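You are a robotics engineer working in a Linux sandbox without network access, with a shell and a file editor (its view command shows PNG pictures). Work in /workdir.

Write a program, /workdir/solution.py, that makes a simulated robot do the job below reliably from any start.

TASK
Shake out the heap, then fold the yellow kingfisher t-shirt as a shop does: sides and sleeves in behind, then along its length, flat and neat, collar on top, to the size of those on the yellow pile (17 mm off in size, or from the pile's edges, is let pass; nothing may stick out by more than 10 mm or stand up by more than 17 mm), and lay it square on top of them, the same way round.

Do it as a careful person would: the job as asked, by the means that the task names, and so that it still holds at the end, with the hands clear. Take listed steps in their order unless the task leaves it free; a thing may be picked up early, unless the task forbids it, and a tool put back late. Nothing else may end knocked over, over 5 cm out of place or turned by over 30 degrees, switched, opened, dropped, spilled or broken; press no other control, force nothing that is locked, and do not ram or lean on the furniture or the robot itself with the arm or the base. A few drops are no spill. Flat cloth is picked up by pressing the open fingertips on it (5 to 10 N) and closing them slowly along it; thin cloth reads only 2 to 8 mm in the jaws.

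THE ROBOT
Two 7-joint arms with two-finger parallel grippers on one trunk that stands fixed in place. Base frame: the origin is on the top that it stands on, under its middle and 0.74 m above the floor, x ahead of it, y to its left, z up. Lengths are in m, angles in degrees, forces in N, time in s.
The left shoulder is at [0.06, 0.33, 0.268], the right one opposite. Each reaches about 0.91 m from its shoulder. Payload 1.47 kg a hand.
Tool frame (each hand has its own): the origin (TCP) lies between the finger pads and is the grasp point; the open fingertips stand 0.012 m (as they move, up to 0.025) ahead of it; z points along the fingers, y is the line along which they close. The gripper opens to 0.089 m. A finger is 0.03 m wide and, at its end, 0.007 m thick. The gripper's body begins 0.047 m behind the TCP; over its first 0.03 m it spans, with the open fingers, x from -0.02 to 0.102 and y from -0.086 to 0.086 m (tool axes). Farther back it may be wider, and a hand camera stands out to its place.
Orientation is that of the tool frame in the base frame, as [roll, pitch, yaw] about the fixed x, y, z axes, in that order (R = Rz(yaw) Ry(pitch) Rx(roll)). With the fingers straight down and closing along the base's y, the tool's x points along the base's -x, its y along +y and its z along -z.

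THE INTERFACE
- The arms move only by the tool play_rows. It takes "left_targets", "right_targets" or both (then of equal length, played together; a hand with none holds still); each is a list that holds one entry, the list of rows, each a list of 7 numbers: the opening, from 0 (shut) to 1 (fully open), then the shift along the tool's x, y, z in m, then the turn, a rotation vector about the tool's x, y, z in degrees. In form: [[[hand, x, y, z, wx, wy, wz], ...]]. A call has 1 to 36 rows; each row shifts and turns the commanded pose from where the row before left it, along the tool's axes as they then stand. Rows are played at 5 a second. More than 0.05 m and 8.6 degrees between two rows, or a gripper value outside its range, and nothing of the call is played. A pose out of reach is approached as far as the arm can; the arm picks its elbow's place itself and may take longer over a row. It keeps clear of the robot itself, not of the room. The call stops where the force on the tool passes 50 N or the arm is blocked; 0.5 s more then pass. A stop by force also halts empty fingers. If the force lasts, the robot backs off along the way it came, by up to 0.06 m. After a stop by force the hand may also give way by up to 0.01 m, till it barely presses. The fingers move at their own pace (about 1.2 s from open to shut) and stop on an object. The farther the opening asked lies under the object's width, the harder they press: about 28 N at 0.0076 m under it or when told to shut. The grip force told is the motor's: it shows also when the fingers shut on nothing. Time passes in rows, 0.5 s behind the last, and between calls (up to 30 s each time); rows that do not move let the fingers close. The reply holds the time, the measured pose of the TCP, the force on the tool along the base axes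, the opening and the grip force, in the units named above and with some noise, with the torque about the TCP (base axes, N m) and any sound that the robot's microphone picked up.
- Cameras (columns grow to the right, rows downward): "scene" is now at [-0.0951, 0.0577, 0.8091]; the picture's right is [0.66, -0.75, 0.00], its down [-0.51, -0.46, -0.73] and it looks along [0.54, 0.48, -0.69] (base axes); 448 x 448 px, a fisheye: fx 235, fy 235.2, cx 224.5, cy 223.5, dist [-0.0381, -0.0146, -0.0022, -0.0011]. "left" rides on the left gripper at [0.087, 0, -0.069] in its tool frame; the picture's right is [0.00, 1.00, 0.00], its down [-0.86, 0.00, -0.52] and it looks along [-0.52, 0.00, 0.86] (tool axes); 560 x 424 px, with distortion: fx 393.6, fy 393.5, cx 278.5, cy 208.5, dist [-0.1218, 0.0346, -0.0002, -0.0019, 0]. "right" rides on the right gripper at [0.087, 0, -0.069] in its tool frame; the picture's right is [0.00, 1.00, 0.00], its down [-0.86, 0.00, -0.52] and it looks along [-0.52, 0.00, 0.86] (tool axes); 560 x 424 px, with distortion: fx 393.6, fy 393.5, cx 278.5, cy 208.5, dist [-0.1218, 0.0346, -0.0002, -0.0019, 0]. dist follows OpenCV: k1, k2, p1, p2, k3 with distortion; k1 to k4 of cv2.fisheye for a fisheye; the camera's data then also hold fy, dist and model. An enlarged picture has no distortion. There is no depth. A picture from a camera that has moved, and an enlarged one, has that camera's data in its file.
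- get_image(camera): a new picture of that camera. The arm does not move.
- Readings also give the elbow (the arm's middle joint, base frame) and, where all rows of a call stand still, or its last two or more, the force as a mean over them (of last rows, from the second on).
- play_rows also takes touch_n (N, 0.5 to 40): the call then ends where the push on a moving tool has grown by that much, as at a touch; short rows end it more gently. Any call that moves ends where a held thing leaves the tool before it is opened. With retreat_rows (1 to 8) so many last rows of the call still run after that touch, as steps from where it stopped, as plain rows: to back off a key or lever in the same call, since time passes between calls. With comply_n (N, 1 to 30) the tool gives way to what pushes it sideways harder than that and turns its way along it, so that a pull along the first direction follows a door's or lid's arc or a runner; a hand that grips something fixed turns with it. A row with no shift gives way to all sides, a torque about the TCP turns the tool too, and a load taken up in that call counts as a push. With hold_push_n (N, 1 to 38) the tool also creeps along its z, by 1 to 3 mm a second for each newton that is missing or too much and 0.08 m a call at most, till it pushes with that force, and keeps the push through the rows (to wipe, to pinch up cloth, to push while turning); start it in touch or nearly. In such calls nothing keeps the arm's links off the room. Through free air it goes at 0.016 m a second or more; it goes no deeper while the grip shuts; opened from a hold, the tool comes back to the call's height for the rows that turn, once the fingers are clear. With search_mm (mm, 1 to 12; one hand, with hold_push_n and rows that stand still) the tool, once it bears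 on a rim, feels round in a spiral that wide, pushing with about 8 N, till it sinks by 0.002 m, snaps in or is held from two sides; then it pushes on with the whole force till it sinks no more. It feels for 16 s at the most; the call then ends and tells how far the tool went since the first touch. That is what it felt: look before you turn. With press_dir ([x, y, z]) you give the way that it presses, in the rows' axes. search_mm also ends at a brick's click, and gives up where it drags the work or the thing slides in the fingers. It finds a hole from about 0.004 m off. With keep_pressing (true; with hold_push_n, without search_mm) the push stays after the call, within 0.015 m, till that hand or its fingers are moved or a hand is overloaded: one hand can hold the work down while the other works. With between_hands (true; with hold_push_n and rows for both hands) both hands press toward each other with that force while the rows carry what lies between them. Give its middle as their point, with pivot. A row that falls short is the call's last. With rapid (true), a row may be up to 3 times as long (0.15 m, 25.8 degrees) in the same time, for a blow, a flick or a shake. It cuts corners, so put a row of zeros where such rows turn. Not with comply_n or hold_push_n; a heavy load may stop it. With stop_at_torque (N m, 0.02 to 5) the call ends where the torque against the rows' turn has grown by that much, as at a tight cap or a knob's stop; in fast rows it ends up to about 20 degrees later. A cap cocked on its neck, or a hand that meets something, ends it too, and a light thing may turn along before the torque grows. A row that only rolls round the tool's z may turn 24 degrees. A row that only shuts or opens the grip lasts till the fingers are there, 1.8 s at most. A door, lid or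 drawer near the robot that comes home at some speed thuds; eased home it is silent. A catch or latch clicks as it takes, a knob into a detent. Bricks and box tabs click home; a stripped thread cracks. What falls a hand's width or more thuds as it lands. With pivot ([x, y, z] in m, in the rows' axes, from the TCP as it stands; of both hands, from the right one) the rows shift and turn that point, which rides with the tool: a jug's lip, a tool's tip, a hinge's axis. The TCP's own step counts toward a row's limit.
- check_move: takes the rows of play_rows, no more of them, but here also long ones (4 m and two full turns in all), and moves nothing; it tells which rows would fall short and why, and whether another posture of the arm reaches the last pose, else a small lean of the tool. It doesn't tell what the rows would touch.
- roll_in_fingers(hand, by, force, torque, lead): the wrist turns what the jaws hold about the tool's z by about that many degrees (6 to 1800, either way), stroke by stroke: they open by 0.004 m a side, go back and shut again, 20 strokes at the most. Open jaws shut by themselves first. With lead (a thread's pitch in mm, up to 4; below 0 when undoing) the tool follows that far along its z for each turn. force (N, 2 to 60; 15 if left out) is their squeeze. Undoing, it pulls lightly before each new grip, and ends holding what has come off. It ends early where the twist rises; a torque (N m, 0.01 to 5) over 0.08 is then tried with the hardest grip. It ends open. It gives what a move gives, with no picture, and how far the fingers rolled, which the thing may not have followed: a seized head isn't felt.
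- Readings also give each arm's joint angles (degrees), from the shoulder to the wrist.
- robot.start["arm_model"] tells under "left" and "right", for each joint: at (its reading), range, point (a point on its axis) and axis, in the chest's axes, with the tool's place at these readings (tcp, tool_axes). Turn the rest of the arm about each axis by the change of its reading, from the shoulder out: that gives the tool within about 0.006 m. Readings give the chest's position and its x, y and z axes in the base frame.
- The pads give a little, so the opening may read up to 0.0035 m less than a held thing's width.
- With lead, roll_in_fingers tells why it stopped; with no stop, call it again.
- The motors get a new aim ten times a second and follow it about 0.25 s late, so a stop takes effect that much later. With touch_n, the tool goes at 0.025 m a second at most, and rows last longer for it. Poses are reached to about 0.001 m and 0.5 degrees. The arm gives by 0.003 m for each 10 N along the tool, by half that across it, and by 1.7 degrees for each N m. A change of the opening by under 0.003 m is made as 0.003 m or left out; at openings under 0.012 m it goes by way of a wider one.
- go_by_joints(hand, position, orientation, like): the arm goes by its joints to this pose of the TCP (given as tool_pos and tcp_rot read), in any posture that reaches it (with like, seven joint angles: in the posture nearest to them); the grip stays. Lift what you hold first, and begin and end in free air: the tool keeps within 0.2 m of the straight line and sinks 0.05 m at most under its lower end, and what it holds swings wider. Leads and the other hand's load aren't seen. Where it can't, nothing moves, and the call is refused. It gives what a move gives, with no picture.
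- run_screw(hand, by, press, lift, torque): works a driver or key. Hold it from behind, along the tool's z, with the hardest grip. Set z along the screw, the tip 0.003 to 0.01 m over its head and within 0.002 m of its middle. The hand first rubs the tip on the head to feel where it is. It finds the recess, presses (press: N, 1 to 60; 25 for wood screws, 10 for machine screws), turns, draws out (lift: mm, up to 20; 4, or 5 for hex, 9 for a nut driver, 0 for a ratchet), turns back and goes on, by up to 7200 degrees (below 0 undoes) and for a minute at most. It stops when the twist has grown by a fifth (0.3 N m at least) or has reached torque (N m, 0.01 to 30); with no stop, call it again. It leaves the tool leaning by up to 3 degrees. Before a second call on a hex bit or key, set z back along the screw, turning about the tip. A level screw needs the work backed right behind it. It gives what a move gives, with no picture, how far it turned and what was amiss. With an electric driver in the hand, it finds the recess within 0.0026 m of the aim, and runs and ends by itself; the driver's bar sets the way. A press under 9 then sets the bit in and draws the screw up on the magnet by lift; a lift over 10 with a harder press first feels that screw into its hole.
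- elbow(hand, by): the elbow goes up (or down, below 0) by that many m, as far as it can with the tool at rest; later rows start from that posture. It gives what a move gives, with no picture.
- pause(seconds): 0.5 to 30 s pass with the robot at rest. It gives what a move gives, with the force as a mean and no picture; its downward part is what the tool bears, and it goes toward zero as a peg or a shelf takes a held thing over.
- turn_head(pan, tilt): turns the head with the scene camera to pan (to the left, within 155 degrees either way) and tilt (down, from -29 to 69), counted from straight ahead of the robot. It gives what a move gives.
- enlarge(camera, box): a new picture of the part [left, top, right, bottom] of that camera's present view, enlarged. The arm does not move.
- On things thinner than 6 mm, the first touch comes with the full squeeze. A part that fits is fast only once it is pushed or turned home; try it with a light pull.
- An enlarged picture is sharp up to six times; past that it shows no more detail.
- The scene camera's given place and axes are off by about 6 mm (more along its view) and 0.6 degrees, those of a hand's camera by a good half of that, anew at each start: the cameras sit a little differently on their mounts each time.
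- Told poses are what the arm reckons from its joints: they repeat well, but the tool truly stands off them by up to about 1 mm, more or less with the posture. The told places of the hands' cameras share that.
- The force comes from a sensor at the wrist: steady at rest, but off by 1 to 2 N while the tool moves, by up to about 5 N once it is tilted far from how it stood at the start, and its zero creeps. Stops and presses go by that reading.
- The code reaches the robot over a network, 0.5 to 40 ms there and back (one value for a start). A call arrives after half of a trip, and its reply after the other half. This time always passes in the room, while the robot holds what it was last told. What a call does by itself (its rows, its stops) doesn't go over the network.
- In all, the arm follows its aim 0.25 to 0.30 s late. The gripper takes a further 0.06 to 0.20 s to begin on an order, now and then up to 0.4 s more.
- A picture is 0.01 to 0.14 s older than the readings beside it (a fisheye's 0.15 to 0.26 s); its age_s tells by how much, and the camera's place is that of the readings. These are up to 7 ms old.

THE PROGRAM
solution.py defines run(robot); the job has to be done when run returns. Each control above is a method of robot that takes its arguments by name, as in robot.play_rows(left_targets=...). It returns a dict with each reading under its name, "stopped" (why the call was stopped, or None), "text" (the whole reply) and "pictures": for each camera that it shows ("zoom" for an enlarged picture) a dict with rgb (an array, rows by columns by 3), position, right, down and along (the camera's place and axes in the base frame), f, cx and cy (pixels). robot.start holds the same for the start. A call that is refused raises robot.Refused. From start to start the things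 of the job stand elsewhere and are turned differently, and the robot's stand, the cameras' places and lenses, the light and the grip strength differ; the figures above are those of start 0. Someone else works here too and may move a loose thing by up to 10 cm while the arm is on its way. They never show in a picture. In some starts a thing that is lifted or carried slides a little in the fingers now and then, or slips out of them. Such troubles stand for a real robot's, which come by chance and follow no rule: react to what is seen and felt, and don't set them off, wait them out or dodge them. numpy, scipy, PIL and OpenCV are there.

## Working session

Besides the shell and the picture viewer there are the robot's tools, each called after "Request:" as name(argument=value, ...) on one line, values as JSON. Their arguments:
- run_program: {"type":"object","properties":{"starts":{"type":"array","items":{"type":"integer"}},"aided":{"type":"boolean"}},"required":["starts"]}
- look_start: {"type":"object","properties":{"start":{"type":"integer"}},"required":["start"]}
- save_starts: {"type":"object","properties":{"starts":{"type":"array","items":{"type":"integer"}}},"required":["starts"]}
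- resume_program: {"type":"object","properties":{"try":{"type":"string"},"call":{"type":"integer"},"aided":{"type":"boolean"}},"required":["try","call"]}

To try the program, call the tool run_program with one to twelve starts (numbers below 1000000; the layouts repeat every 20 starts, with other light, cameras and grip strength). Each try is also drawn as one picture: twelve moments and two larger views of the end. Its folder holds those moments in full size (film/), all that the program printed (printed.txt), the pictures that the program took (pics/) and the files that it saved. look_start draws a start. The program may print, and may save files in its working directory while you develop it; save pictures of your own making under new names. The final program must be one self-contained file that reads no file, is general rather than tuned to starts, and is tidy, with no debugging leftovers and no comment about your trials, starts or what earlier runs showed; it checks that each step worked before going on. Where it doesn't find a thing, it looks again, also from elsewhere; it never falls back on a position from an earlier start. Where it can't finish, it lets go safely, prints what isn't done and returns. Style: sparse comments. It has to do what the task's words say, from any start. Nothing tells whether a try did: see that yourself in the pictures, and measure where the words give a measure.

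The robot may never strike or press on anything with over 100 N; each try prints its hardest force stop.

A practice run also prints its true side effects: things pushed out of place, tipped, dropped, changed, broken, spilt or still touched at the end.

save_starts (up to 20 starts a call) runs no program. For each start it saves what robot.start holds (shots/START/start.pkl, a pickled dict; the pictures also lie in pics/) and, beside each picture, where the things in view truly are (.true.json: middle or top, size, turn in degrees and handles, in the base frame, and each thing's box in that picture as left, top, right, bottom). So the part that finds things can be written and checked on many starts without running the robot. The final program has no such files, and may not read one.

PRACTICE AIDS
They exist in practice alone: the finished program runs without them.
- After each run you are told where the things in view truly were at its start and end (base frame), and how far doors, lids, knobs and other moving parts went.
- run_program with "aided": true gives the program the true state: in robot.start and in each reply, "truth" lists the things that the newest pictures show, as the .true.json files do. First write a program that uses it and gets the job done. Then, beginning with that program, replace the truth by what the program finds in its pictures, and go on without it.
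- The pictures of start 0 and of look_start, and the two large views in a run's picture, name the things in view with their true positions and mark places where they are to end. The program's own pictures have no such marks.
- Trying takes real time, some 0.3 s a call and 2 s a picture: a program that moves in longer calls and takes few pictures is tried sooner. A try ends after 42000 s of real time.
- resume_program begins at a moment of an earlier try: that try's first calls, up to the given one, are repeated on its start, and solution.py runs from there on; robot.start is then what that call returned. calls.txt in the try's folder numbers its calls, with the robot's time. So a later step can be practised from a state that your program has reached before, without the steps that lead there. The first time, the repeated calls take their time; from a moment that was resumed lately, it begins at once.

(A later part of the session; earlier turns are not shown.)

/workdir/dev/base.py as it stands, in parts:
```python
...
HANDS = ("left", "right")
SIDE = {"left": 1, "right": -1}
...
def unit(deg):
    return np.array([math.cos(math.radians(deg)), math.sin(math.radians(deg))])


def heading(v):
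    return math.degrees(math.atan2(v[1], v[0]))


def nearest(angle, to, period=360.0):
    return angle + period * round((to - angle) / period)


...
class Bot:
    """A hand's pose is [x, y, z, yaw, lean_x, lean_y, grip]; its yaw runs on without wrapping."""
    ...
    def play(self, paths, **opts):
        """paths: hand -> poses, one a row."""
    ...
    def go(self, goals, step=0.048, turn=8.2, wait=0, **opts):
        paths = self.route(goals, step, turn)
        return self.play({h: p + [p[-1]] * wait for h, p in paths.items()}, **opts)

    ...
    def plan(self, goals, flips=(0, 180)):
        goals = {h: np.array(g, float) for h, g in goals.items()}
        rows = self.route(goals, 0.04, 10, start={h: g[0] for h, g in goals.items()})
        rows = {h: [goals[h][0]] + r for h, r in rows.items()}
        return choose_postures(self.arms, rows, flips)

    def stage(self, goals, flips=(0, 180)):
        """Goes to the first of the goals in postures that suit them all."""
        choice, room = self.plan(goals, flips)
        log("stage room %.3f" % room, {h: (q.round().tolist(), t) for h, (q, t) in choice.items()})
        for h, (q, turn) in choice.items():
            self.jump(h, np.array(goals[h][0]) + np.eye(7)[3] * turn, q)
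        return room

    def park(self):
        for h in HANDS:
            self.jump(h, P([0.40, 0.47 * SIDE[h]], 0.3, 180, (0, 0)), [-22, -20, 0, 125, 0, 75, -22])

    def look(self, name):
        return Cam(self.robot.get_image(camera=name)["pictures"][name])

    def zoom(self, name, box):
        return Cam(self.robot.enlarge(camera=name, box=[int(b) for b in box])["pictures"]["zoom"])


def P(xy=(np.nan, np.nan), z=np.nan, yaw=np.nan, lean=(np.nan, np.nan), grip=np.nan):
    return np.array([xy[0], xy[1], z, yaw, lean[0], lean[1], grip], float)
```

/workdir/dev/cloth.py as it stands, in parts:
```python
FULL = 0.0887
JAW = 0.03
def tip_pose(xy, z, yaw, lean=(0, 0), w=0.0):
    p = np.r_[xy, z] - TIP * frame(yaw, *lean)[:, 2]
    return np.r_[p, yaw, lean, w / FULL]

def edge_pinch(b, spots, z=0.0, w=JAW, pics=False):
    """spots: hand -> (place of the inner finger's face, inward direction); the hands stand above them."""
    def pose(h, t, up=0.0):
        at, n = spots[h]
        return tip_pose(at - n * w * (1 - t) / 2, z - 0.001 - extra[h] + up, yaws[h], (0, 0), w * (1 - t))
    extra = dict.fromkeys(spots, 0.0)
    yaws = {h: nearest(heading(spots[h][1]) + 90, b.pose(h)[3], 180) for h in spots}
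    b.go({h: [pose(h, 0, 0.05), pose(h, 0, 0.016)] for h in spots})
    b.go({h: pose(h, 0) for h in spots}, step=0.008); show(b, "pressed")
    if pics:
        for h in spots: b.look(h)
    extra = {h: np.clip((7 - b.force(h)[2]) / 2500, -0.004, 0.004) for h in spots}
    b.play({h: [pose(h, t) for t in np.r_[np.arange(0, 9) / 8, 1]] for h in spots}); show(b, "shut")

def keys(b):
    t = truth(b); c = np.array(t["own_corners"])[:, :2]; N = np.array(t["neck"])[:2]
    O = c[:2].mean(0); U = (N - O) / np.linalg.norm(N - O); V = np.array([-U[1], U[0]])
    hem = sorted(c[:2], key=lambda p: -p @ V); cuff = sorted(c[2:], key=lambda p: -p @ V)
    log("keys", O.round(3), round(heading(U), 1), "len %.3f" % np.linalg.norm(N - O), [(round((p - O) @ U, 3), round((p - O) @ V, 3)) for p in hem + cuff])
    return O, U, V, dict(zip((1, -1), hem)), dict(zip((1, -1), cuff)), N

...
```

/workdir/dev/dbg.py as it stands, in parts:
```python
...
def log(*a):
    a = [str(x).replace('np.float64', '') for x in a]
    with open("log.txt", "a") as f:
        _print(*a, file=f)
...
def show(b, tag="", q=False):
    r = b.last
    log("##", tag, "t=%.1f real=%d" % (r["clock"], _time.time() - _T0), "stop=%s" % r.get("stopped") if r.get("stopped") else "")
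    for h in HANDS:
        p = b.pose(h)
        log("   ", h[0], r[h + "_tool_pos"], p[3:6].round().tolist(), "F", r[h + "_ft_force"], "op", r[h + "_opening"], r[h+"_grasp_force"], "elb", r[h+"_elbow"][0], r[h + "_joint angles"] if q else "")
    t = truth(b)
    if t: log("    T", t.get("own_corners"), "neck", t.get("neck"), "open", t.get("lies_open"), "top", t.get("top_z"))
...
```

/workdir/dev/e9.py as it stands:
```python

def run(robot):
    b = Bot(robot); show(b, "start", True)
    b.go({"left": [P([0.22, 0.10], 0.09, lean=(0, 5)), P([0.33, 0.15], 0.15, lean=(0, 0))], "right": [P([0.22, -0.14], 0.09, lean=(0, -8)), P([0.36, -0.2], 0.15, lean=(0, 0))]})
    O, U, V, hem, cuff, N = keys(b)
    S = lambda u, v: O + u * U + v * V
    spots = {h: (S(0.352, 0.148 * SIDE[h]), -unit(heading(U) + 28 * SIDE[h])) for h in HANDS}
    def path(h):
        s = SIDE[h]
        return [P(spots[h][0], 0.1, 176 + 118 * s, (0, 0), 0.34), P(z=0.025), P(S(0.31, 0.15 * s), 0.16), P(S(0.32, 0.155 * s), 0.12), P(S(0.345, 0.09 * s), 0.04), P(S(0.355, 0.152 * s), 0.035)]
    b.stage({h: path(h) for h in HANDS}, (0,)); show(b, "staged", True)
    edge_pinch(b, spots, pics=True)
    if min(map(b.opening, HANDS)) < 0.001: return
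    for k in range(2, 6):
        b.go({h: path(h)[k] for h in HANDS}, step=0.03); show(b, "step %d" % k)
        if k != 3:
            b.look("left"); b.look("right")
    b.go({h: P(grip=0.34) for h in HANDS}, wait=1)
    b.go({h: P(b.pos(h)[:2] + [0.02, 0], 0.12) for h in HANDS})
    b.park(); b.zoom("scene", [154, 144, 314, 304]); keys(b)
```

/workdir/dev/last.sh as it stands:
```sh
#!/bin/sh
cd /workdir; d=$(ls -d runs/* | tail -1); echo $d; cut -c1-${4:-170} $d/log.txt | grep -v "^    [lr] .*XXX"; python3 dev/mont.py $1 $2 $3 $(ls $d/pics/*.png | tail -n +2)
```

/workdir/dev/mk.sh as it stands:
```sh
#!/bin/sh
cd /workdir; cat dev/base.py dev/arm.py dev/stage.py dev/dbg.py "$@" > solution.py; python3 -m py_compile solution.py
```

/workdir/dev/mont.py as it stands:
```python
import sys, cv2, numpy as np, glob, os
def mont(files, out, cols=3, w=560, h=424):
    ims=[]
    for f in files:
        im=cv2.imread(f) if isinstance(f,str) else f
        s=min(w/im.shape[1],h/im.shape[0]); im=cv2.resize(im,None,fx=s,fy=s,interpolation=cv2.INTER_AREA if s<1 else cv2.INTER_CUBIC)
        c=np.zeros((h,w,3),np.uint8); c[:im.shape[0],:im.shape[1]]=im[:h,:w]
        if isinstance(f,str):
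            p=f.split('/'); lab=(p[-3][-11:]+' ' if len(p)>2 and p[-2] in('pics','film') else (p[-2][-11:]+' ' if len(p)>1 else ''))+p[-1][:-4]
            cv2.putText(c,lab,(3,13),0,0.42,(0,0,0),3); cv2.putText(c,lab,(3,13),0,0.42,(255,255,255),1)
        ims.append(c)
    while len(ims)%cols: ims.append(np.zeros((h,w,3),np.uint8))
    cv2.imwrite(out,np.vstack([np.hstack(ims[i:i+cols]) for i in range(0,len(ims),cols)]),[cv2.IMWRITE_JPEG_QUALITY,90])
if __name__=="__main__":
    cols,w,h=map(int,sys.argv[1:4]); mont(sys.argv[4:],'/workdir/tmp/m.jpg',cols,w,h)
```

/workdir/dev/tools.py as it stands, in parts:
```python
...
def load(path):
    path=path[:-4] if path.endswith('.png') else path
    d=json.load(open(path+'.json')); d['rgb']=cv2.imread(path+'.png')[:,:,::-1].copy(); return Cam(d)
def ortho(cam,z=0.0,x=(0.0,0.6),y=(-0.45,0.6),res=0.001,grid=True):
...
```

View /workdir/tmp/m.jpg

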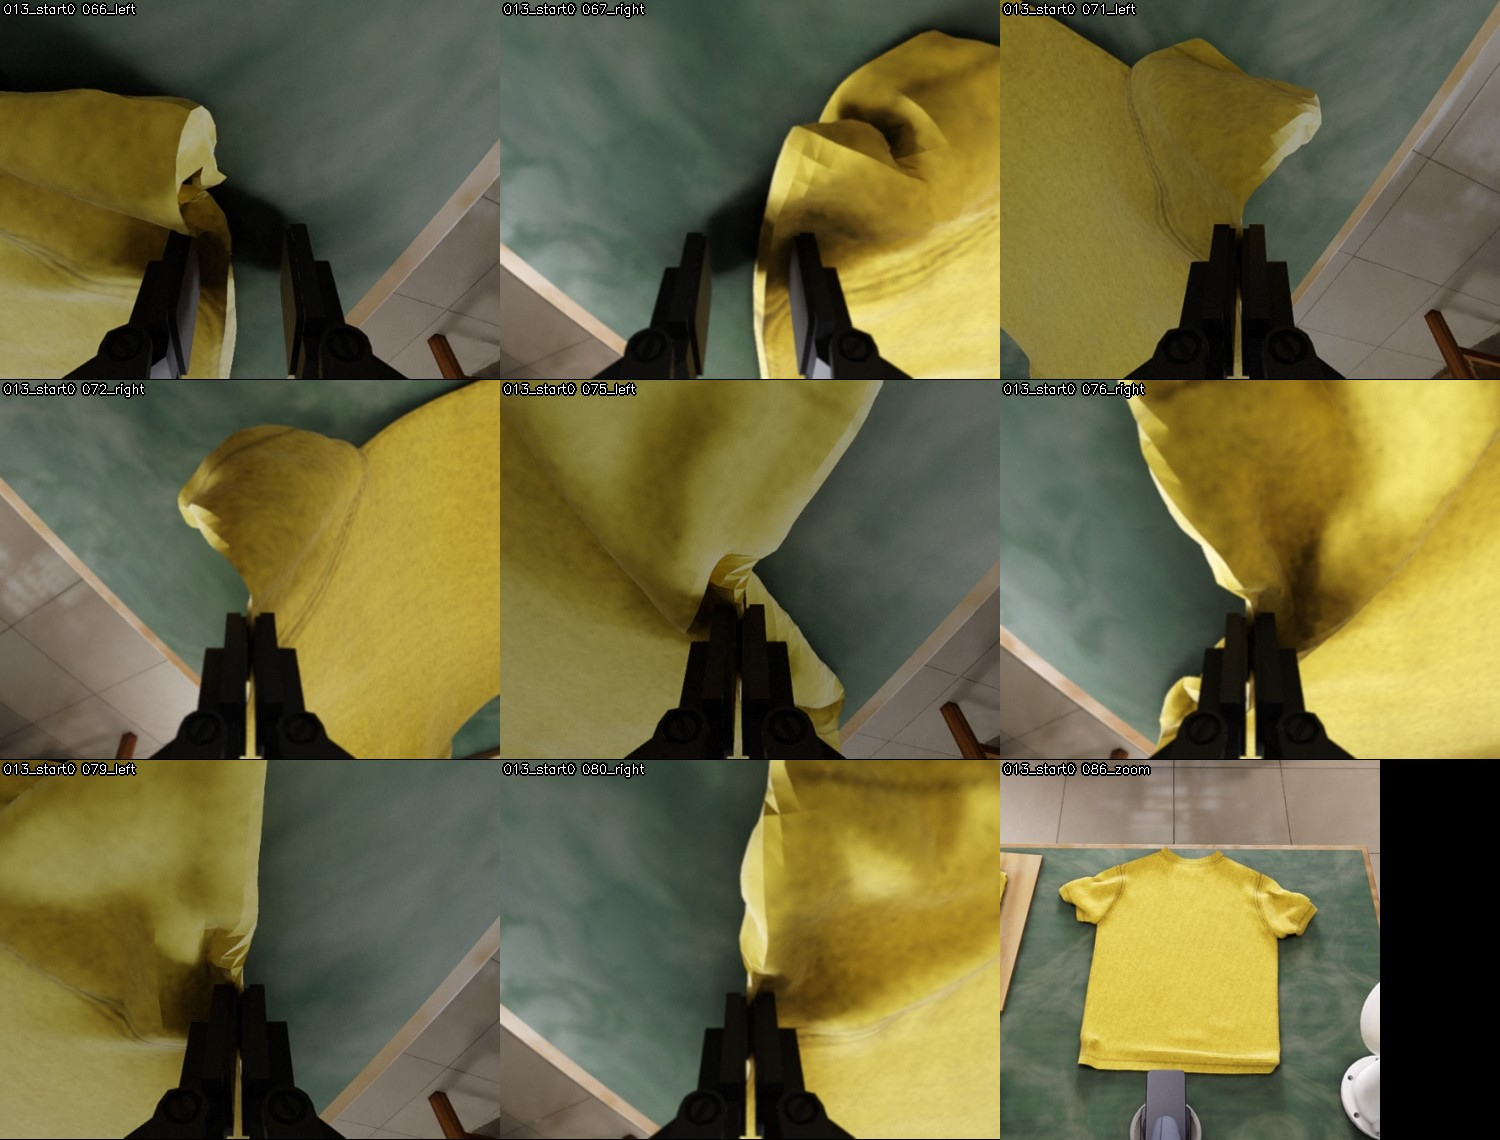

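```bash
cd /workdir
tail -3 runs/013_start0/calls.txt; python3 -c "
import sys; sys.path.insert(0,'dev')
from tools import *
a=ortho(load('runs/013_start0/pics/086_zoom'),0.008,(0.27,0.56),(-0.31,0.25),0.0004)
cv2.imwrite('tmp/m.jpg',a)
"
```

```text
66 91.9 s go_by_joints
67 95.8 s go_by_joints
68 95.8 s enlarge
```

View /workdir/tmp/m.jpg

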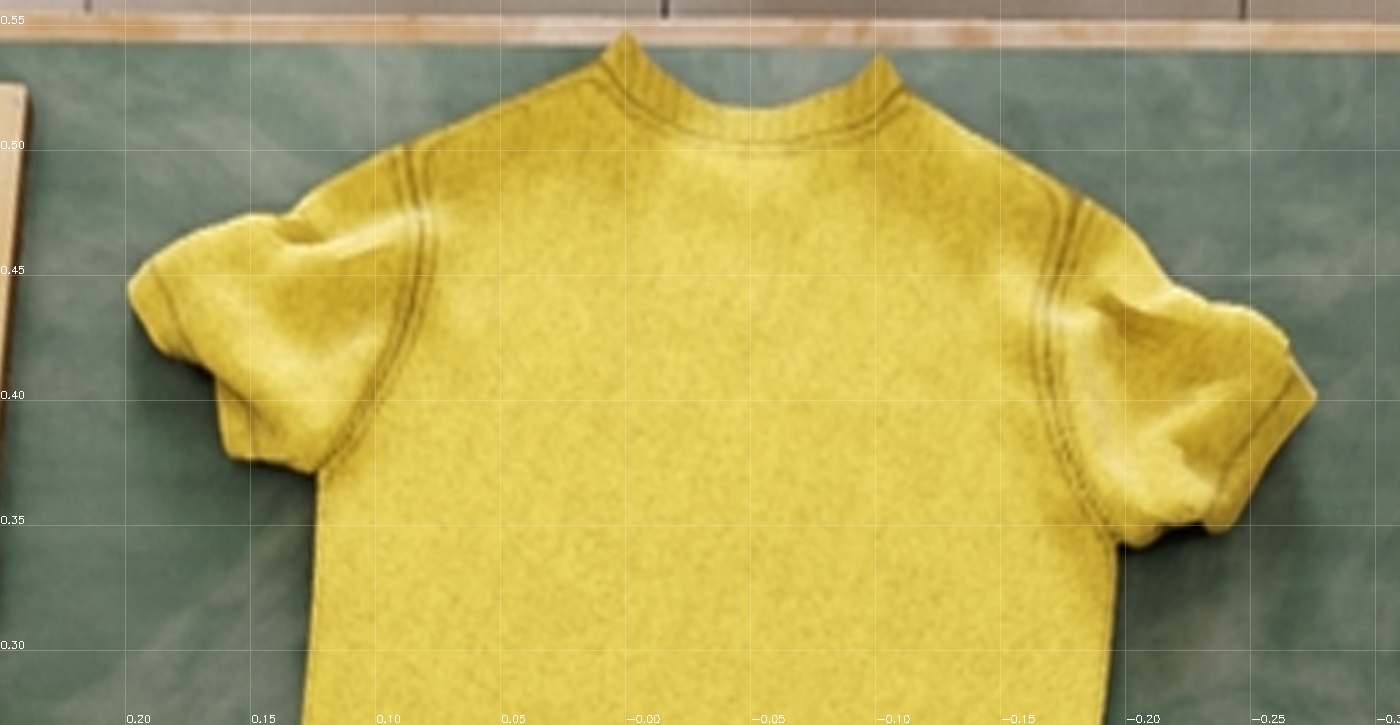

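```bash
cd /workdir && cat >> dev/cloth.py <<'EOF'

OTHER = {"left": "right", "right": "left"}

def side_fold(b, s, O, U, V, hem, cuff, half=0.0945, top=0.014):
    """hem, cuff: (place, inward direction) of the two pinches."""
    near = "left" if s > 0 else "right"
    spots = {OTHER[near]: hem, near: cuff}
    def paths(lean, ts):
        out = {}
        for h, (at, n) in spots.items():
            u, v0 = (at - O) @ U, s * (at - O) @ V
            r = v0 - half - 0.004
            yaw = nearest(heading(n) + 90, 180, 180)
            skew = nearest(heading(n) - heading(-s * V), 0)
            rows = []
            for t in ts:
                v = v0 - r * (1 - math.cos(math.pi * t))
                z = 0.72 * r * math.sin(math.pi * t) + (top if h == near else 0.012) * min(1, 2 * t) + 0.002
                rows.append(tip_pose(O + u * U + s * v * V, z, yaw - 2 * skew * t, s * V * lean[h] * t))
            out[h] = rows
        return out
    for ln in ((25, 25), (25, 12), (12, 0), (0, 0)):
        lean = {near: ln[0], OTHER[near]: ln[1]}
        goals = {h: [p[0] + np.eye(7)[2] * 0.08] + p for h, p in paths(lean, (0, .25, .5, .75, 1)).items()}
        room = b.plan(goals)[1]; log("lean", ln, room)
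        if room > 0.015: break
    b.stage(goals); show(b, "staged", True)
    edge_pinch(b, spots, pics=True)
    rows = paths(lean, np.arange(1, 13) / 12)
    flip = {h: np.eye(7)[3] * 180 * round((b.pose(h)[3] - rows[h][0][3]) / 180) for h in HANDS}
    b.play({h: [p + flip[h] for p in rows[h]] for h in HANDS}); show(b, "folded")
    b.look("left"); b.look("right")
    inw = np.r_[-s * V, 0, 0, 0, 0, 0]
    b.play({h: [rows[h][-1] + flip[h] + inw * d + np.eye(7)[2] * z + np.eye(7)[6] * g for d, z, g in ((0.005, 0.001, 0.12), (0.01, 0.002, 0.24), (0.015, 0.003, 0.34), (0.02, 0.004, 0.34), (0.03, 0.005, 0.34), (0.04, 0.008, 0.34), (0.045, 0.04, 0.34), (0.045, 0.08, 0.34))] for h in HANDS}); show(b, "released")
    b.look("left"); b.look("right")
EOF
cat > dev/e10.py <<'EOF'

def run(robot):
    b = Bot(robot); show(b, "start", True)
    O, U, V, hem, cuff, N = keys(b)
    O = O + 0.001 * V
    S = lambda u, v: O + u * U + v * V
    for s in (-1, 1):
        n = -unit(heading(U) + s * 122); e = np.array([-n[1], n[0]]); e = -e if e @ U > 0 else e
        side_fold(b, s, O, U, V, (S(0.014, s * 0.142), -s * V), (cuff[s] + 0.014 * n + 0.017 * e, n), top=0.016 if s < 0 else 0.026)
        b.park(); b.zoom("scene", [154, 154, 314, 314]); keys(b)
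EOF
dev/mk.sh dev/cloth.py dev/e10.py
```

```text
(no output)
```

Request:
resume_program(try="runs/013_start0", call=68, aided=true)

```text
start 0: the program crashed; ended at 96 s after 1 calls; force stops 0; side effects: none; picture: runs/014_start0/film.png
truly, at the start (base frame, m): yellow kingfisher t-shirt middle [0.281, 0.093, 0.032], its own corners (two of the hem, then the upper outer ends) [[0.285, 0.014, 0.001], [0.276, 0.086, 0.001], [0.379, 0.142, 0.001], [0.204, 0.038, 0.001]], the middle of its top edge [0.303, 0.177, 0.005], 21% lying open; folded yellow t-shirt middle [0.368, 0.393, 0.043], turned 86.0 degrees; folded yellow t-shirt middle [0.358, 0.394, 0.022], turned 84.0 degrees; shirt ware board middle [0.363, 0.389, 0.006], turned 85.0 degrees
truly, at the end (base frame, m): yellow kingfisher t-shirt middle [0.318, -0.032, 0.004], its own corners (two of the hem, then the upper outer ends) [[0.103, -0.167, 0.001], [0.107, 0.136, 0.002], [0.434, 0.191, 0.007], [0.393, -0.255, 0.015]], the middle of its top edge [0.511, -0.046, 0.002], 93% lying open; folded yellow t-shirt middle [0.368, 0.393, 0.043], turned 86.0 degrees; folded yellow t-shirt middle [0.358, 0.394, 0.022], turned 84.0 degrees; shirt ware board middle [0.363, 0.389, 0.006], turned 85.0 degrees
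Traceback (most recent call last):
  File "solution.py", line 393, in run
    side_fold(b, s, O, U, V, (S(0.014, s * 0.142), -s * V), (cuff[s] + 0.014 * n + 0.017 * e, n), top=0.016 if s < 0 else 0.026)
    ~~~~~~~~~^^^^^^^^^^^^^^^^^^^^^^^^^^^^^^^^^^^^^^^^^^^^^^^^^^^^^^^^^^^^^^^^^^^^^^^^^^^^^^^^^^^^^^^^^^^^^^^^^^^^^^^^^^^^^^^^^^^
  File "solution.py", line 376, in side_fold
    b.stage(goals); show(b, "staged", True)
    ~~~~~~~^^^^^^^
  File "solution.py", line 183, in stage
    self.jump(h, np.array(goals[h][0]) + np.eye(7)[3] * turn, q)
    ~~~~~~~~~^^^^^^^^^^^^^^^^^^^^^^^^^^^^^^^^^^^^^^^^^^^^^^^^^^^
  File "solution.py", line 169, in jump
    return self.take(self.robot.go_by_joints(hand=h, position=pose[:3].tolist(), orientation=angles.tolist(),
                     ~~~~~~~~~~~~~~~~~~~~~~~^^^^^^^^^^^^^^^^^^^^^^^^^^^^^^^^^^^^^^^^^^^^^^^^^^^^^^^^^^^^^^^^^
Refused: it found no way there; nothing moved
```

```bash
cd /workdir && dev/last.sh 4 480 380 150
```

```text
runs/014_start0
## start t=95.8 real=70 
    l [0.4002, 0.4699, 0.299] [180.0, -0.0, 0.0] F [-0.2, -0.2, 0.3] op 0.0303 0.1 elb 0.0049 [-22.1, -21.7, -0.1, 126.7, -0.2, 74.9, -22.0]
    r [0.3999, -0.4706, 0.3002] [180.0, 0.0, 0.0] F [-0.1, -0.2, -0.1] op 0.0303 0.1 elb 0.0038 [-21.6, -21.8, -0.9, 126.6, -0.1, 75.0, -22.2]
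    T [[0.103, -0.167, 0.001], [0.107, 0.136, 0.002], [0.434, 0.191, 0.007], [0.393, -0.255, 0.015]] neck [0.511, -0.046, 0.002] open 0.93 top 0.027
keys [ 0.105 -0.016] -4.3 len 0.407 [((-0.009), (0.151)), ((0.009), (-0.151)), ((0.313), (0.231)), ((0.305), (-0.217))]
lean (25, 25) -2.375537862086041e-05
lean (25, 12) 0.029866375560090926
stage room 0.030 {'left': ([17.0, 40.0, 75.0, 119.0, -46.0, 59.0, 112.0], (0.0)), 'right': ([16.0, -13.0, 0.0, 153.0, -0.0, 40.0, 53.0], (0.0))}Traceback (most recent call last):
  File "/workdir/dev/mont.py", line 15, in <module>
    cols,w,h=map(int,sys.argv[1:4]); mont(sys.argv[4:],'/workdir/tmp/m.jpg',cols,w,h)
                                     ~~~~^^^^^^^^^^^^^^^^^^^^^^^^^^^^^^^^^^^^^^^^^^^^
  File "/workdir/dev/mont.py", line 13, in mont
    cv2.imwrite(out,np.vstack([np.hstack(ims[i:i+cols]) for i in range(0,len(ims),cols)]),[cv2.IMWRITE_JPEG_QUALITY,90])
                    ~~~~~~~~~^^^^^^^^^^^^^^^^^^^^^^^^^^^^^^^^^^^^^^^^^^^^^^^^^^^^^^^^^^^^
    return _nx.concatenate(arrs, 0, dtype=dtype, casting=casting)
           ~~~~~~~~~~~~~~~^^^^^^^^^^^^^^^^^^^^^^^^^^^^^^^^^^^^^^^
ValueError: need at least one array to concatenate
```

View /workdir/tmp/m.jpg

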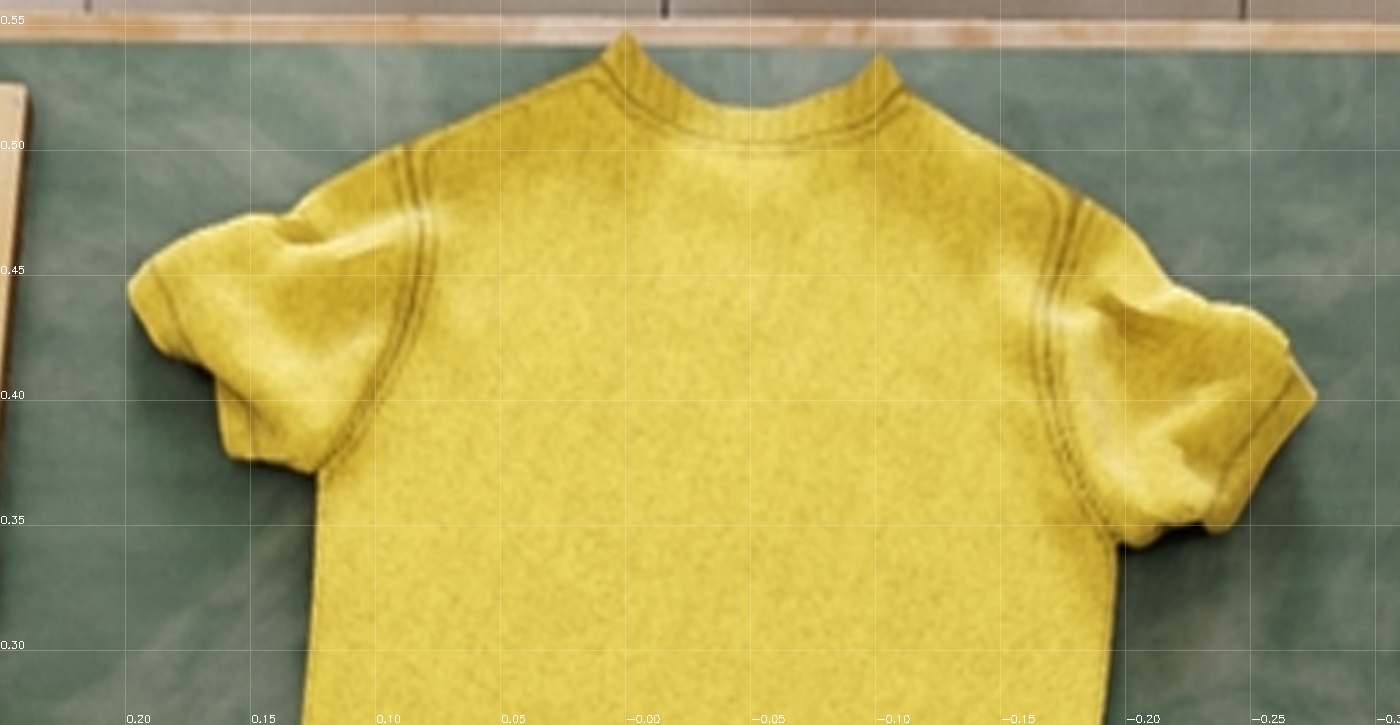

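```bash
cd /workdir && python3 - <<'EOF'
s=open('dev/cloth.py').read()
s=s.replace("goals = {h: [p[0] + np.eye(7)[2] * 0.08] + p for h","goals = {h: approach(p[0]) + p for h")
s=s.replace('''    b.stage(goals); show(b, "staged", True)
    edge_pinch(b, spots, pics=True)
    rows''','''    b.stage(goals); show(b, "staged", True)
    edge_pinch(b, spots, pics=True)
    rows''')
s=s.replace('def edge_pinch(','''def approach(pose):
    far = P([max(pose[0], 0.22), pose[1] * (0.6 if pose[0] < 0.2 else 1)], 0.17, pose[3], (0, 0), JAW / FULL)
    return [far, np.r_[pose[:2], pose[2] + 0.05, pose[3:6], JAW / FULL]]

def edge_pinch(''')
open('dev/cloth.py','w').write(s)
EOF
dev/mk.sh dev/cloth.py dev/e10.py
```

```text
(no output)
```

Request:
resume_program(try="runs/013_start0", call=68, aided=true)

```text
start 0: the program ran to its end; ended at 143 s after 32 calls; force stops 0; side effects: none; picture: runs/015_start0/film.png
truly, at the start (base frame, m): yellow kingfisher t-shirt middle [0.281, 0.093, 0.032], its own corners (two of the hem, then the upper outer ends) [[0.285, 0.014, 0.001], [0.276, 0.086, 0.001], [0.379, 0.142, 0.001], [0.204, 0.038, 0.001]], the middle of its top edge [0.303, 0.177, 0.005], 21% lying open; folded yellow t-shirt middle [0.368, 0.393, 0.043], turned 86.0 degrees; folded yellow t-shirt middle [0.358, 0.394, 0.022], turned 84.0 degrees; shirt ware board middle [0.363, 0.389, 0.006], turned 85.0 degrees
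truly, at the end (base frame, m): yellow kingfisher t-shirt middle [0.317, -0.03, 0.009], its own corners (two of the hem, then the upper outer ends) [[0.094, -0.062, 0.013], [0.139, 0.14, 0.005], [0.42, -0.077, 0.029], [0.413, -0.004, 0.012]], the middle of its top edge [0.511, -0.045, 0.002], 56% lying open; folded yellow t-shirt middle [0.368, 0.393, 0.043], turned 86.0 degrees; folded yellow t-shirt middle [0.358, 0.394, 0.022], turned 84.0 degrees; shirt ware board middle [0.363, 0.389, 0.006], turned 85.0 degrees
```

```bash
cd /workdir && dev/last.sh 4 480 380 150
```

```text
runs/015_start0
## start t=95.8 real=0 
    l [0.4002, 0.4699, 0.299] [180.0, -0.0, 0.0] F [-0.2, -0.2, 0.3] op 0.0303 0.1 elb 0.0049 [-22.1, -21.7, -0.1, 126.7, -0.2, 74.9, -22.0]
    r [0.3999, -0.4706, 0.3002] [180.0, 0.0, 0.0] F [-0.1, -0.2, -0.1] op 0.0303 0.1 elb 0.0038 [-21.6, -21.8, -0.9, 126.6, -0.1, 75.0, -22.2]
    T [[0.103, -0.167, 0.001], [0.107, 0.136, 0.002], [0.434, 0.191, 0.007], [0.393, -0.255, 0.015]] neck [0.511, -0.046, 0.002] open 0.93 top 0.027
keys [ 0.105 -0.016] -4.3 len 0.407 [((-0.009), (0.151)), ((0.009), (-0.151)), ((0.313), (0.231)), ((0.305), (-0.217))]
lean (25, 25) -0.007226194424783507
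lean (25, 12) 0.02027814983968261
stage room 0.020 {'left': ([-5.0, 3.0, 75.0, 126.0, -4.0, 53.0, 68.0], (0.0)), 'right': ([16.0, -21.0, 0.0, 148.0, -0.0, 53.0, 53.0], (0.0))}
## staged t=101.5 real=2 
    l [0.2208, -0.0938, 0.17] [176.0, -0.0, 0.0] F [-0.3, -0.2, 0.3] op 0.0303 0.1 elb 0.093 [-2.1, 2.9, 71.9, 125.9, -3.4, 53.4, 67.7]
    r [0.3873, -0.2334, 0.17] [144.0, -0.0, -0.0] F [0.1, -0.2, 0.1] op 0.0303 0.0 elb 0.0081 [16.3, -20.7, 0.1, 147.6, 0.1, 53.3, 52.6]
    T [[0.103, -0.167, 0.001], [0.107, 0.136, 0.002], [0.434, 0.191, 0.007], [0.393, -0.255, 0.015]] neck [0.511, -0.046, 0.002] open 0.93 top 0.027
## pressed t=104.1 real=11 
    l [0.1078, -0.1731, 0.0272] [176.0, 0.0, 0.0] F [-0.4, 1.3, 7.2] op 0.0309 1.1 elb 0.1879 
    r [0.381, -0.244, 0.0274] [144.0, 0.0, 0.0] F [-0.7, 1.0, 7.7] op 0.0313 1.2 elb 0.111 
    T [[0.089, -0.171, 0.001], [0.107, 0.136, 0.002], [0.434, 0.191, 0.007], [0.396, -0.256, 0.009]] neck [0.511, -0.046, 0.002] open 0.94 top 0.021
## shut t=106.6 real=32 
    l [0.109, -0.1601, 0.0273] [176.0, 0.0, 0.0] F [-0.2, -1.6, 5.3] op 0.0024 10.6 elb 0.1911 
    r [0.3902, -0.2335, 0.0281] [144.0, 0.0, 0.0] F [-2.0, -1.3, 10.1] op 0.0044 28.2 elb 0.1187 
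    T [[0.092, -0.16, 0.001], [0.107, 0.136, 0.002], [0.434, 0.191, 0.007], [0.405, -0.245, 0.013]] neck [0.511, -0.045, 0.002] open 0.93 top 0.021
## folded t=109.7 real=56 
    l [0.1158, -0.0655, 0.0378] [176.0, -1.0, -12.0] F [-0.3, -0.1, 0.4] op 0.0024 9.7 elb 0.135 
    r [0.4039, -0.025, 0.0402] [207.0, -2.0, -25.0] F [0.4, -0.5, 0.7] op 0.0044 27.9 elb 0.2081 
    T [[0.099, -0.07, 0.011], [0.107, 0.136, 0.002], [0.434, 0.191, 0.007], [0.421, -0.024, 0.022]] neck [0.511, -0.045, 0.002] open 0.74 top 0.037
## released t=112.6 real=67 
    l [0.1179, -0.0209, 0.1185] [176.0, -1.0, -12.0] F [-0.3, 0.0, 0.4] op 0.0303 0.1 elb 0.1701 
    r [0.4074, 0.0191, 0.1208] [208.0, -2.0, -25.0] F [0.2, -0.4, 0.4] op 0.0303 0.0 elb 0.1969 
    T [[0.096, -0.064, 0.013], [0.107, 0.136, 0.002], [0.434, 0.191, 0.007], [0.415, -0.004, 0.014]] neck [0.511, -0.045, 0.002] open 0.74 top 0.041
keys [0.102 0.036] -11.2 len 0.417 [((-0.014), (0.099)), ((0.014), (-0.099)), ((0.296), (0.217)), ((0.315), (0.022))]
lean (25, 25) -0.04194078499399073
lean (25, 12) 0.005553068016598399
lean (12, 0) 0.03183024607317236
stage room 0.032 {'left': ([24.0, -9.0, 0.0, 137.0, 0.0, 52.0, 51.0], (0.0)), 'right': ([18.0, -4.0, 50.0, 130.0, 3.0, 53.0, 70.0], (0.0))}
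## staged t=125.2 real=75 
    l [0.4253, 0.1701, 0.1698] [208.0, 0.0, 0.0] F [-0.2, 0.2, 0.3] op 0.0303 0.1 elb 0.064 [24.4, -9.3, -0.7, 137.2, -0.2, 52.1, 51.4]
    r [0.22, 0.0756, 0.1702] [176.0, -0.0, 0.0] F [0.1, -0.2, 0.3] op 0.0303 0.0 elb 0.0621 [16.7, -3.7, 51.2, 129.5, 3.6, 52.9, 70.0]
    T [[0.096, -0.064, 0.013], [0.107, 0.136, 0.002], [0.434, 0.191, 0.007], [0.415, -0.004, 0.014]] neck [0.511, -0.045, 0.002] open 0.74 top 0.041
## pressed t=128.4 real=87 
    l [0.4203, 0.1833, 0.0271] [208.0, 0.0, 0.0] F [-1.2, -0.9, 6.2] op 0.0309 0.1 elb 0.148 
    r [0.1318, 0.1417, 0.0271] [176.0, 0.0, 0.0] F [0.1, -0.6, 5.6] op 0.0303 1.0 elb 0.171 
    T [[0.096, -0.064, 0.013], [0.109, 0.145, 0.002], [0.435, 0.192, 0.004], [0.415, -0.004, 0.014]] neck [0.511, -0.045, 0.002] open 0.74 top 0.041
## shut t=131.5 real=111 
    l [0.4273, 0.1707, 0.0275] [208.0, 0.0, 0.0] F [-0.7, 1.3, 7.0] op 0.0037 28.4 elb 0.1539 
    r [0.1307, 0.1286, 0.0269] [176.0, 0.0, 0.0] F [0.0, 1.3, 5.5] op 0.0 22.6 elb 0.1661 
    T [[0.094, -0.062, 0.013], [0.11, 0.138, 0.008], [0.445, 0.179, 0.01], [0.415, -0.004, 0.014]] neck [0.511, -0.045, 0.002] open 0.73 top 0.041
## folded t=135.2 real=140 
    l [0.4093, -0.0546, 0.0538] [144.0, 0.0, 12.0] F [-0.4, -0.1, 0.4] op 0.0037 27.6 elb 0.2001 
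    r [0.1237, 0.0393, 0.0393] [176.0, 0.0, 0.0] F [0.1, -0.4, 0.3] op 0.0 23.6 elb 0.104 
    T [[0.094, -0.062, 0.012], [0.139, 0.14, 0.005], [0.428, -0.064, 0.032], [0.413, -0.004, 0.012]] neck [0.511, -0.045, 0.002] open 0.56 top 0.044
## released t=137.6 real=153 
    l [0.4048, -0.0992, 0.1325] [144.0, 1.0, 12.0] F [-0.4, 0.0, 0.3] op 0.0303 0.1 elb 0.1881 
    r [0.1186, -0.0049, 0.1195] [176.0, -0.0, -0.0] F [0.4, -0.1, 0.1] op 0.0299 0.0 elb -0.0382 
    T [[0.094, -0.062, 0.013], [0.139, 0.14, 0.005], [0.42, -0.077, 0.029], [0.413, -0.004, 0.012]] neck [0.511, -0.045, 0.002] open 0.56 top 0.042
keys [0.116 0.039] -12.0 len 0.403 [((0.001), (0.103)), ((-0.001), (-0.103)), ((0.299), (0.02)), ((0.321), (-0.05))]
```

View /workdir/tmp/m.jpg

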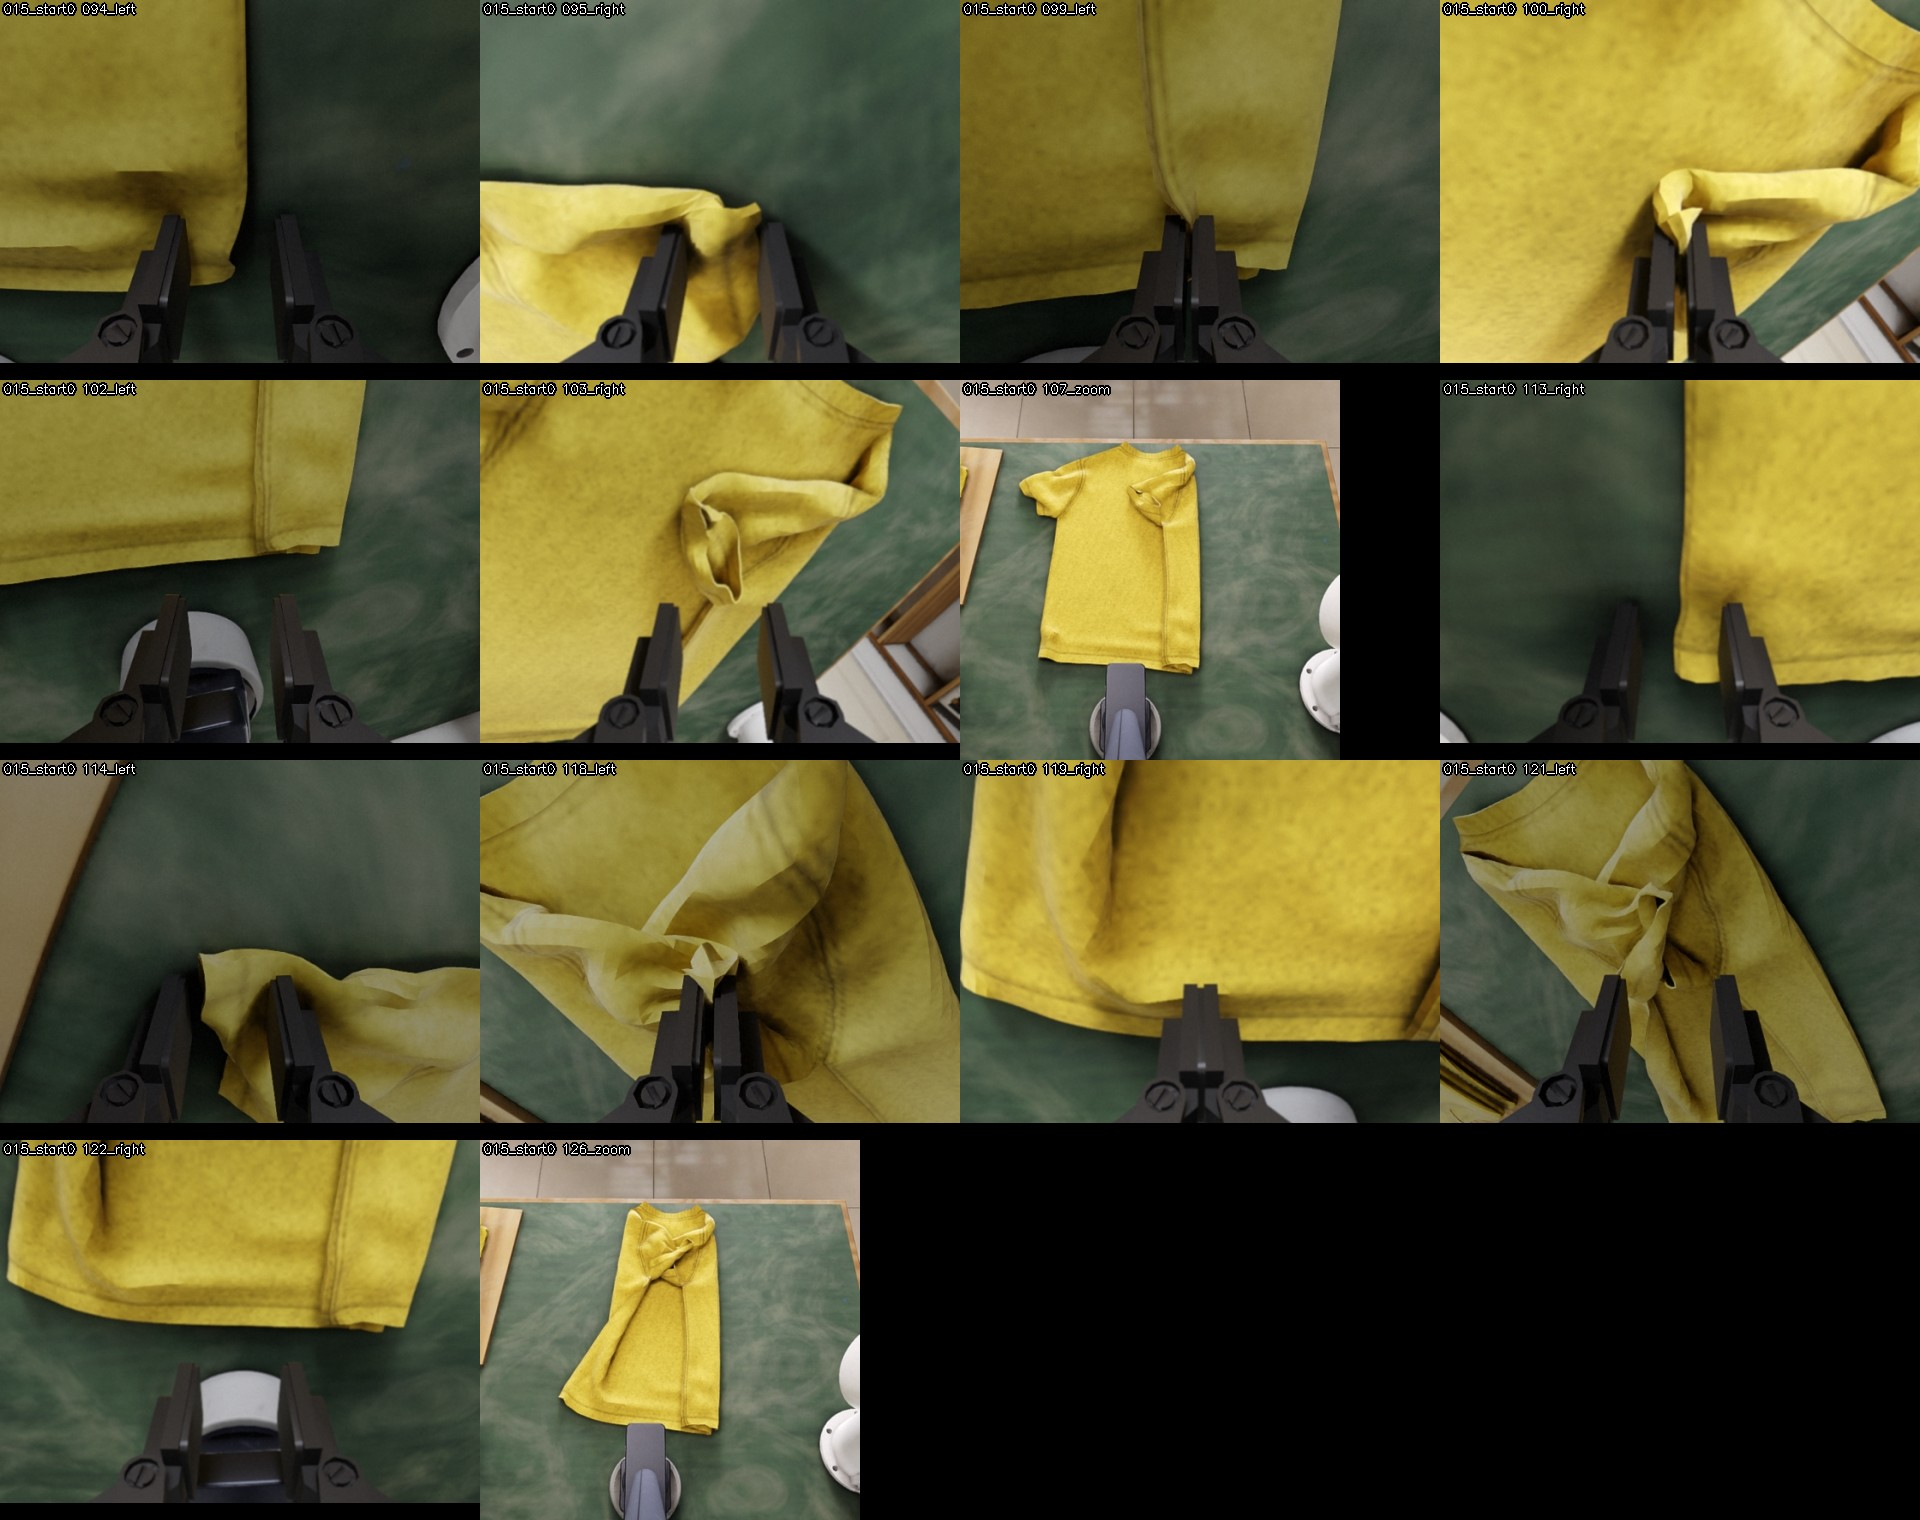

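```bash
cd /workdir
cat > dev/e11.py <<'EOF'

def run(robot):
    b = Bot(robot); show(b, "start", True)
    O, U, V, hem, cuff, N = keys(b)
    S = lambda u, v: O + u * U + v * V
    def T(h, u, v, z, w=0.0, lean=0): return tip_pose(S(u, v * SIDE[h]), z, 176 + 25 * SIDE[h], -SIDE[h] * V * lean, w)
    def view(tag):
        b.go({h: [P(z=0.1), np.r_[S(0.25, 0.19 * SIDE[h]), 0.10, 0 + 176, 31, 0, 1]] for h in HANDS}); show(b, tag)
        b.look("left"); b.look("right")
    b.stage({h: [T(h, 0.32, 0.18, 0.12), T(h, 0.32, 0.18, 0)] for h in HANDS}, (0,))
    view("before")
    b.go({h: [T(h, 0.32, 0.18, 0.05, 0.015)] + [T(h, u, v, z, 0.015) for u, v in ((0.34, 0.165), (0.30, 0.155), (0.32, 0.2), (0.285, 0.185)) for z in (0.03, 0.002, 0.002, 0.03)] for h in HANDS}, step=0.02); show(b, "patted")
    view("patted")
    b.go({h: [T(h, 0.32, 0.18, 0.05)] + [p for (u0, v0), (u1, v1) in (((0.36, 0.11), (0.31, 0.25)), ((0.33, 0.11), (0.28, 0.24)), ((0.30, 0.12), (0.25, 0.22))) for p in (T(h, u0, v0, 0.035), T(h, u0, v0, 0.004), T(h, u1, v1, 0.004), T(h, u1, v1, 0.035))] for h in HANDS}, step=0.025); show(b, "stroked")
    view("stroked"); keys(b)
EOF
dev/mk.sh dev/cloth.py dev/e11.py
```

```text
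(no output)
```

Request:
resume_program(try="runs/013_start0", call=68, aided=true)

```text
start 0: the program ran to its end; ended at 127 s after 14 calls; force stops 0; side effects: none; picture: runs/016_start0/film.png
truly, at the start (base frame, m): yellow kingfisher t-shirt middle [0.281, 0.093, 0.032], its own corners (two of the hem, then the upper outer ends) [[0.285, 0.014, 0.001], [0.276, 0.086, 0.001], [0.379, 0.142, 0.001], [0.204, 0.038, 0.001]], the middle of its top edge [0.303, 0.177, 0.005], 21% lying open; folded yellow t-shirt middle [0.368, 0.393, 0.043], turned 86.0 degrees; folded yellow t-shirt middle [0.358, 0.394, 0.022], turned 84.0 degrees; shirt ware board middle [0.363, 0.389, 0.006], turned 85.0 degrees
truly, at the end (base frame, m): yellow kingfisher t-shirt middle [0.304, -0.064, 0.003], its own corners (two of the hem, then the upper outer ends) [[0.067, -0.164, 0.002], [0.12, 0.136, 0.002], [0.461, 0.153, 0.012], [0.348, -0.323, 0.001]], the middle of its top edge [0.486, -0.107, 0.002], 96% lying open; folded yellow t-shirt middle [0.368, 0.393, 0.043], turned 86.0 degrees; folded yellow t-shirt middle [0.358, 0.394, 0.022], turned 84.0 degrees; shirt ware board middle [0.363, 0.389, 0.006], turned 85.0 degrees
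```

```bash
cd /workdir && dev/last.sh 2 640 484 150 | grep -v "^    [lr] "
```

```text
runs/016_start0
## start t=95.8 real=0 
    T [[0.103, -0.167, 0.001], [0.107, 0.136, 0.002], [0.434, 0.191, 0.007], [0.393, -0.255, 0.015]] neck [0.511, -0.046, 0.002] open 0.93 top 0.027
keys [ 0.105 -0.016] -4.3 len 0.407 [((-0.009), (0.151)), ((0.009), (-0.151)), ((0.313), (0.231)), ((0.305), (-0.217))]
stage room 0.053 {'left': ([27.0, -2.0, 0.0, 134.0, 0.0, 48.0, 48.0], (0.0)), 'right': ([18.0, -13.0, 0.0, 145.0, -0.0, 48.0, 47.0], (0.0))}
## before t=104.4 real=4 
    T [[0.103, -0.167, 0.001], [0.107, 0.136, 0.002], [0.434, 0.191, 0.007], [0.393, -0.255, 0.015]] neck [0.511, -0.046, 0.002] open 0.93 top 0.027
## patted t=112.1 real=30 
    T [[0.103, -0.167, 0.001], [0.107, 0.136, 0.002], [0.432, 0.194, 0.005], [0.395, -0.263, 0.006]] neck [0.511, -0.046, 0.002] open 0.95 top 0.021
## patted t=114.1 real=31 
    T [[0.103, -0.167, 0.001], [0.107, 0.136, 0.002], [0.432, 0.194, 0.005], [0.395, -0.263, 0.006]] neck [0.511, -0.046, 0.002] open 0.95 top 0.021
## stroked t=125.2 real=69 
    T [[0.067, -0.164, 0.002], [0.12, 0.136, 0.002], [0.461, 0.153, 0.012], [0.348, -0.323, 0.001]] neck [0.486, -0.107, 0.002] open 0.96 top 0.021
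## stroked t=127.1 real=70 
    T [[0.067, -0.164, 0.002], [0.12, 0.136, 0.002], [0.461, 0.153, 0.012], [0.348, -0.323, 0.001]] neck [0.486, -0.107, 0.002] open 0.96 top 0.021
keys [ 0.094 -0.014] -13.3 len 0.403 [((-0.009), (0.152)), ((0.009), (-0.152)), ((0.319), (0.247)), ((0.319), (-0.242))]
```

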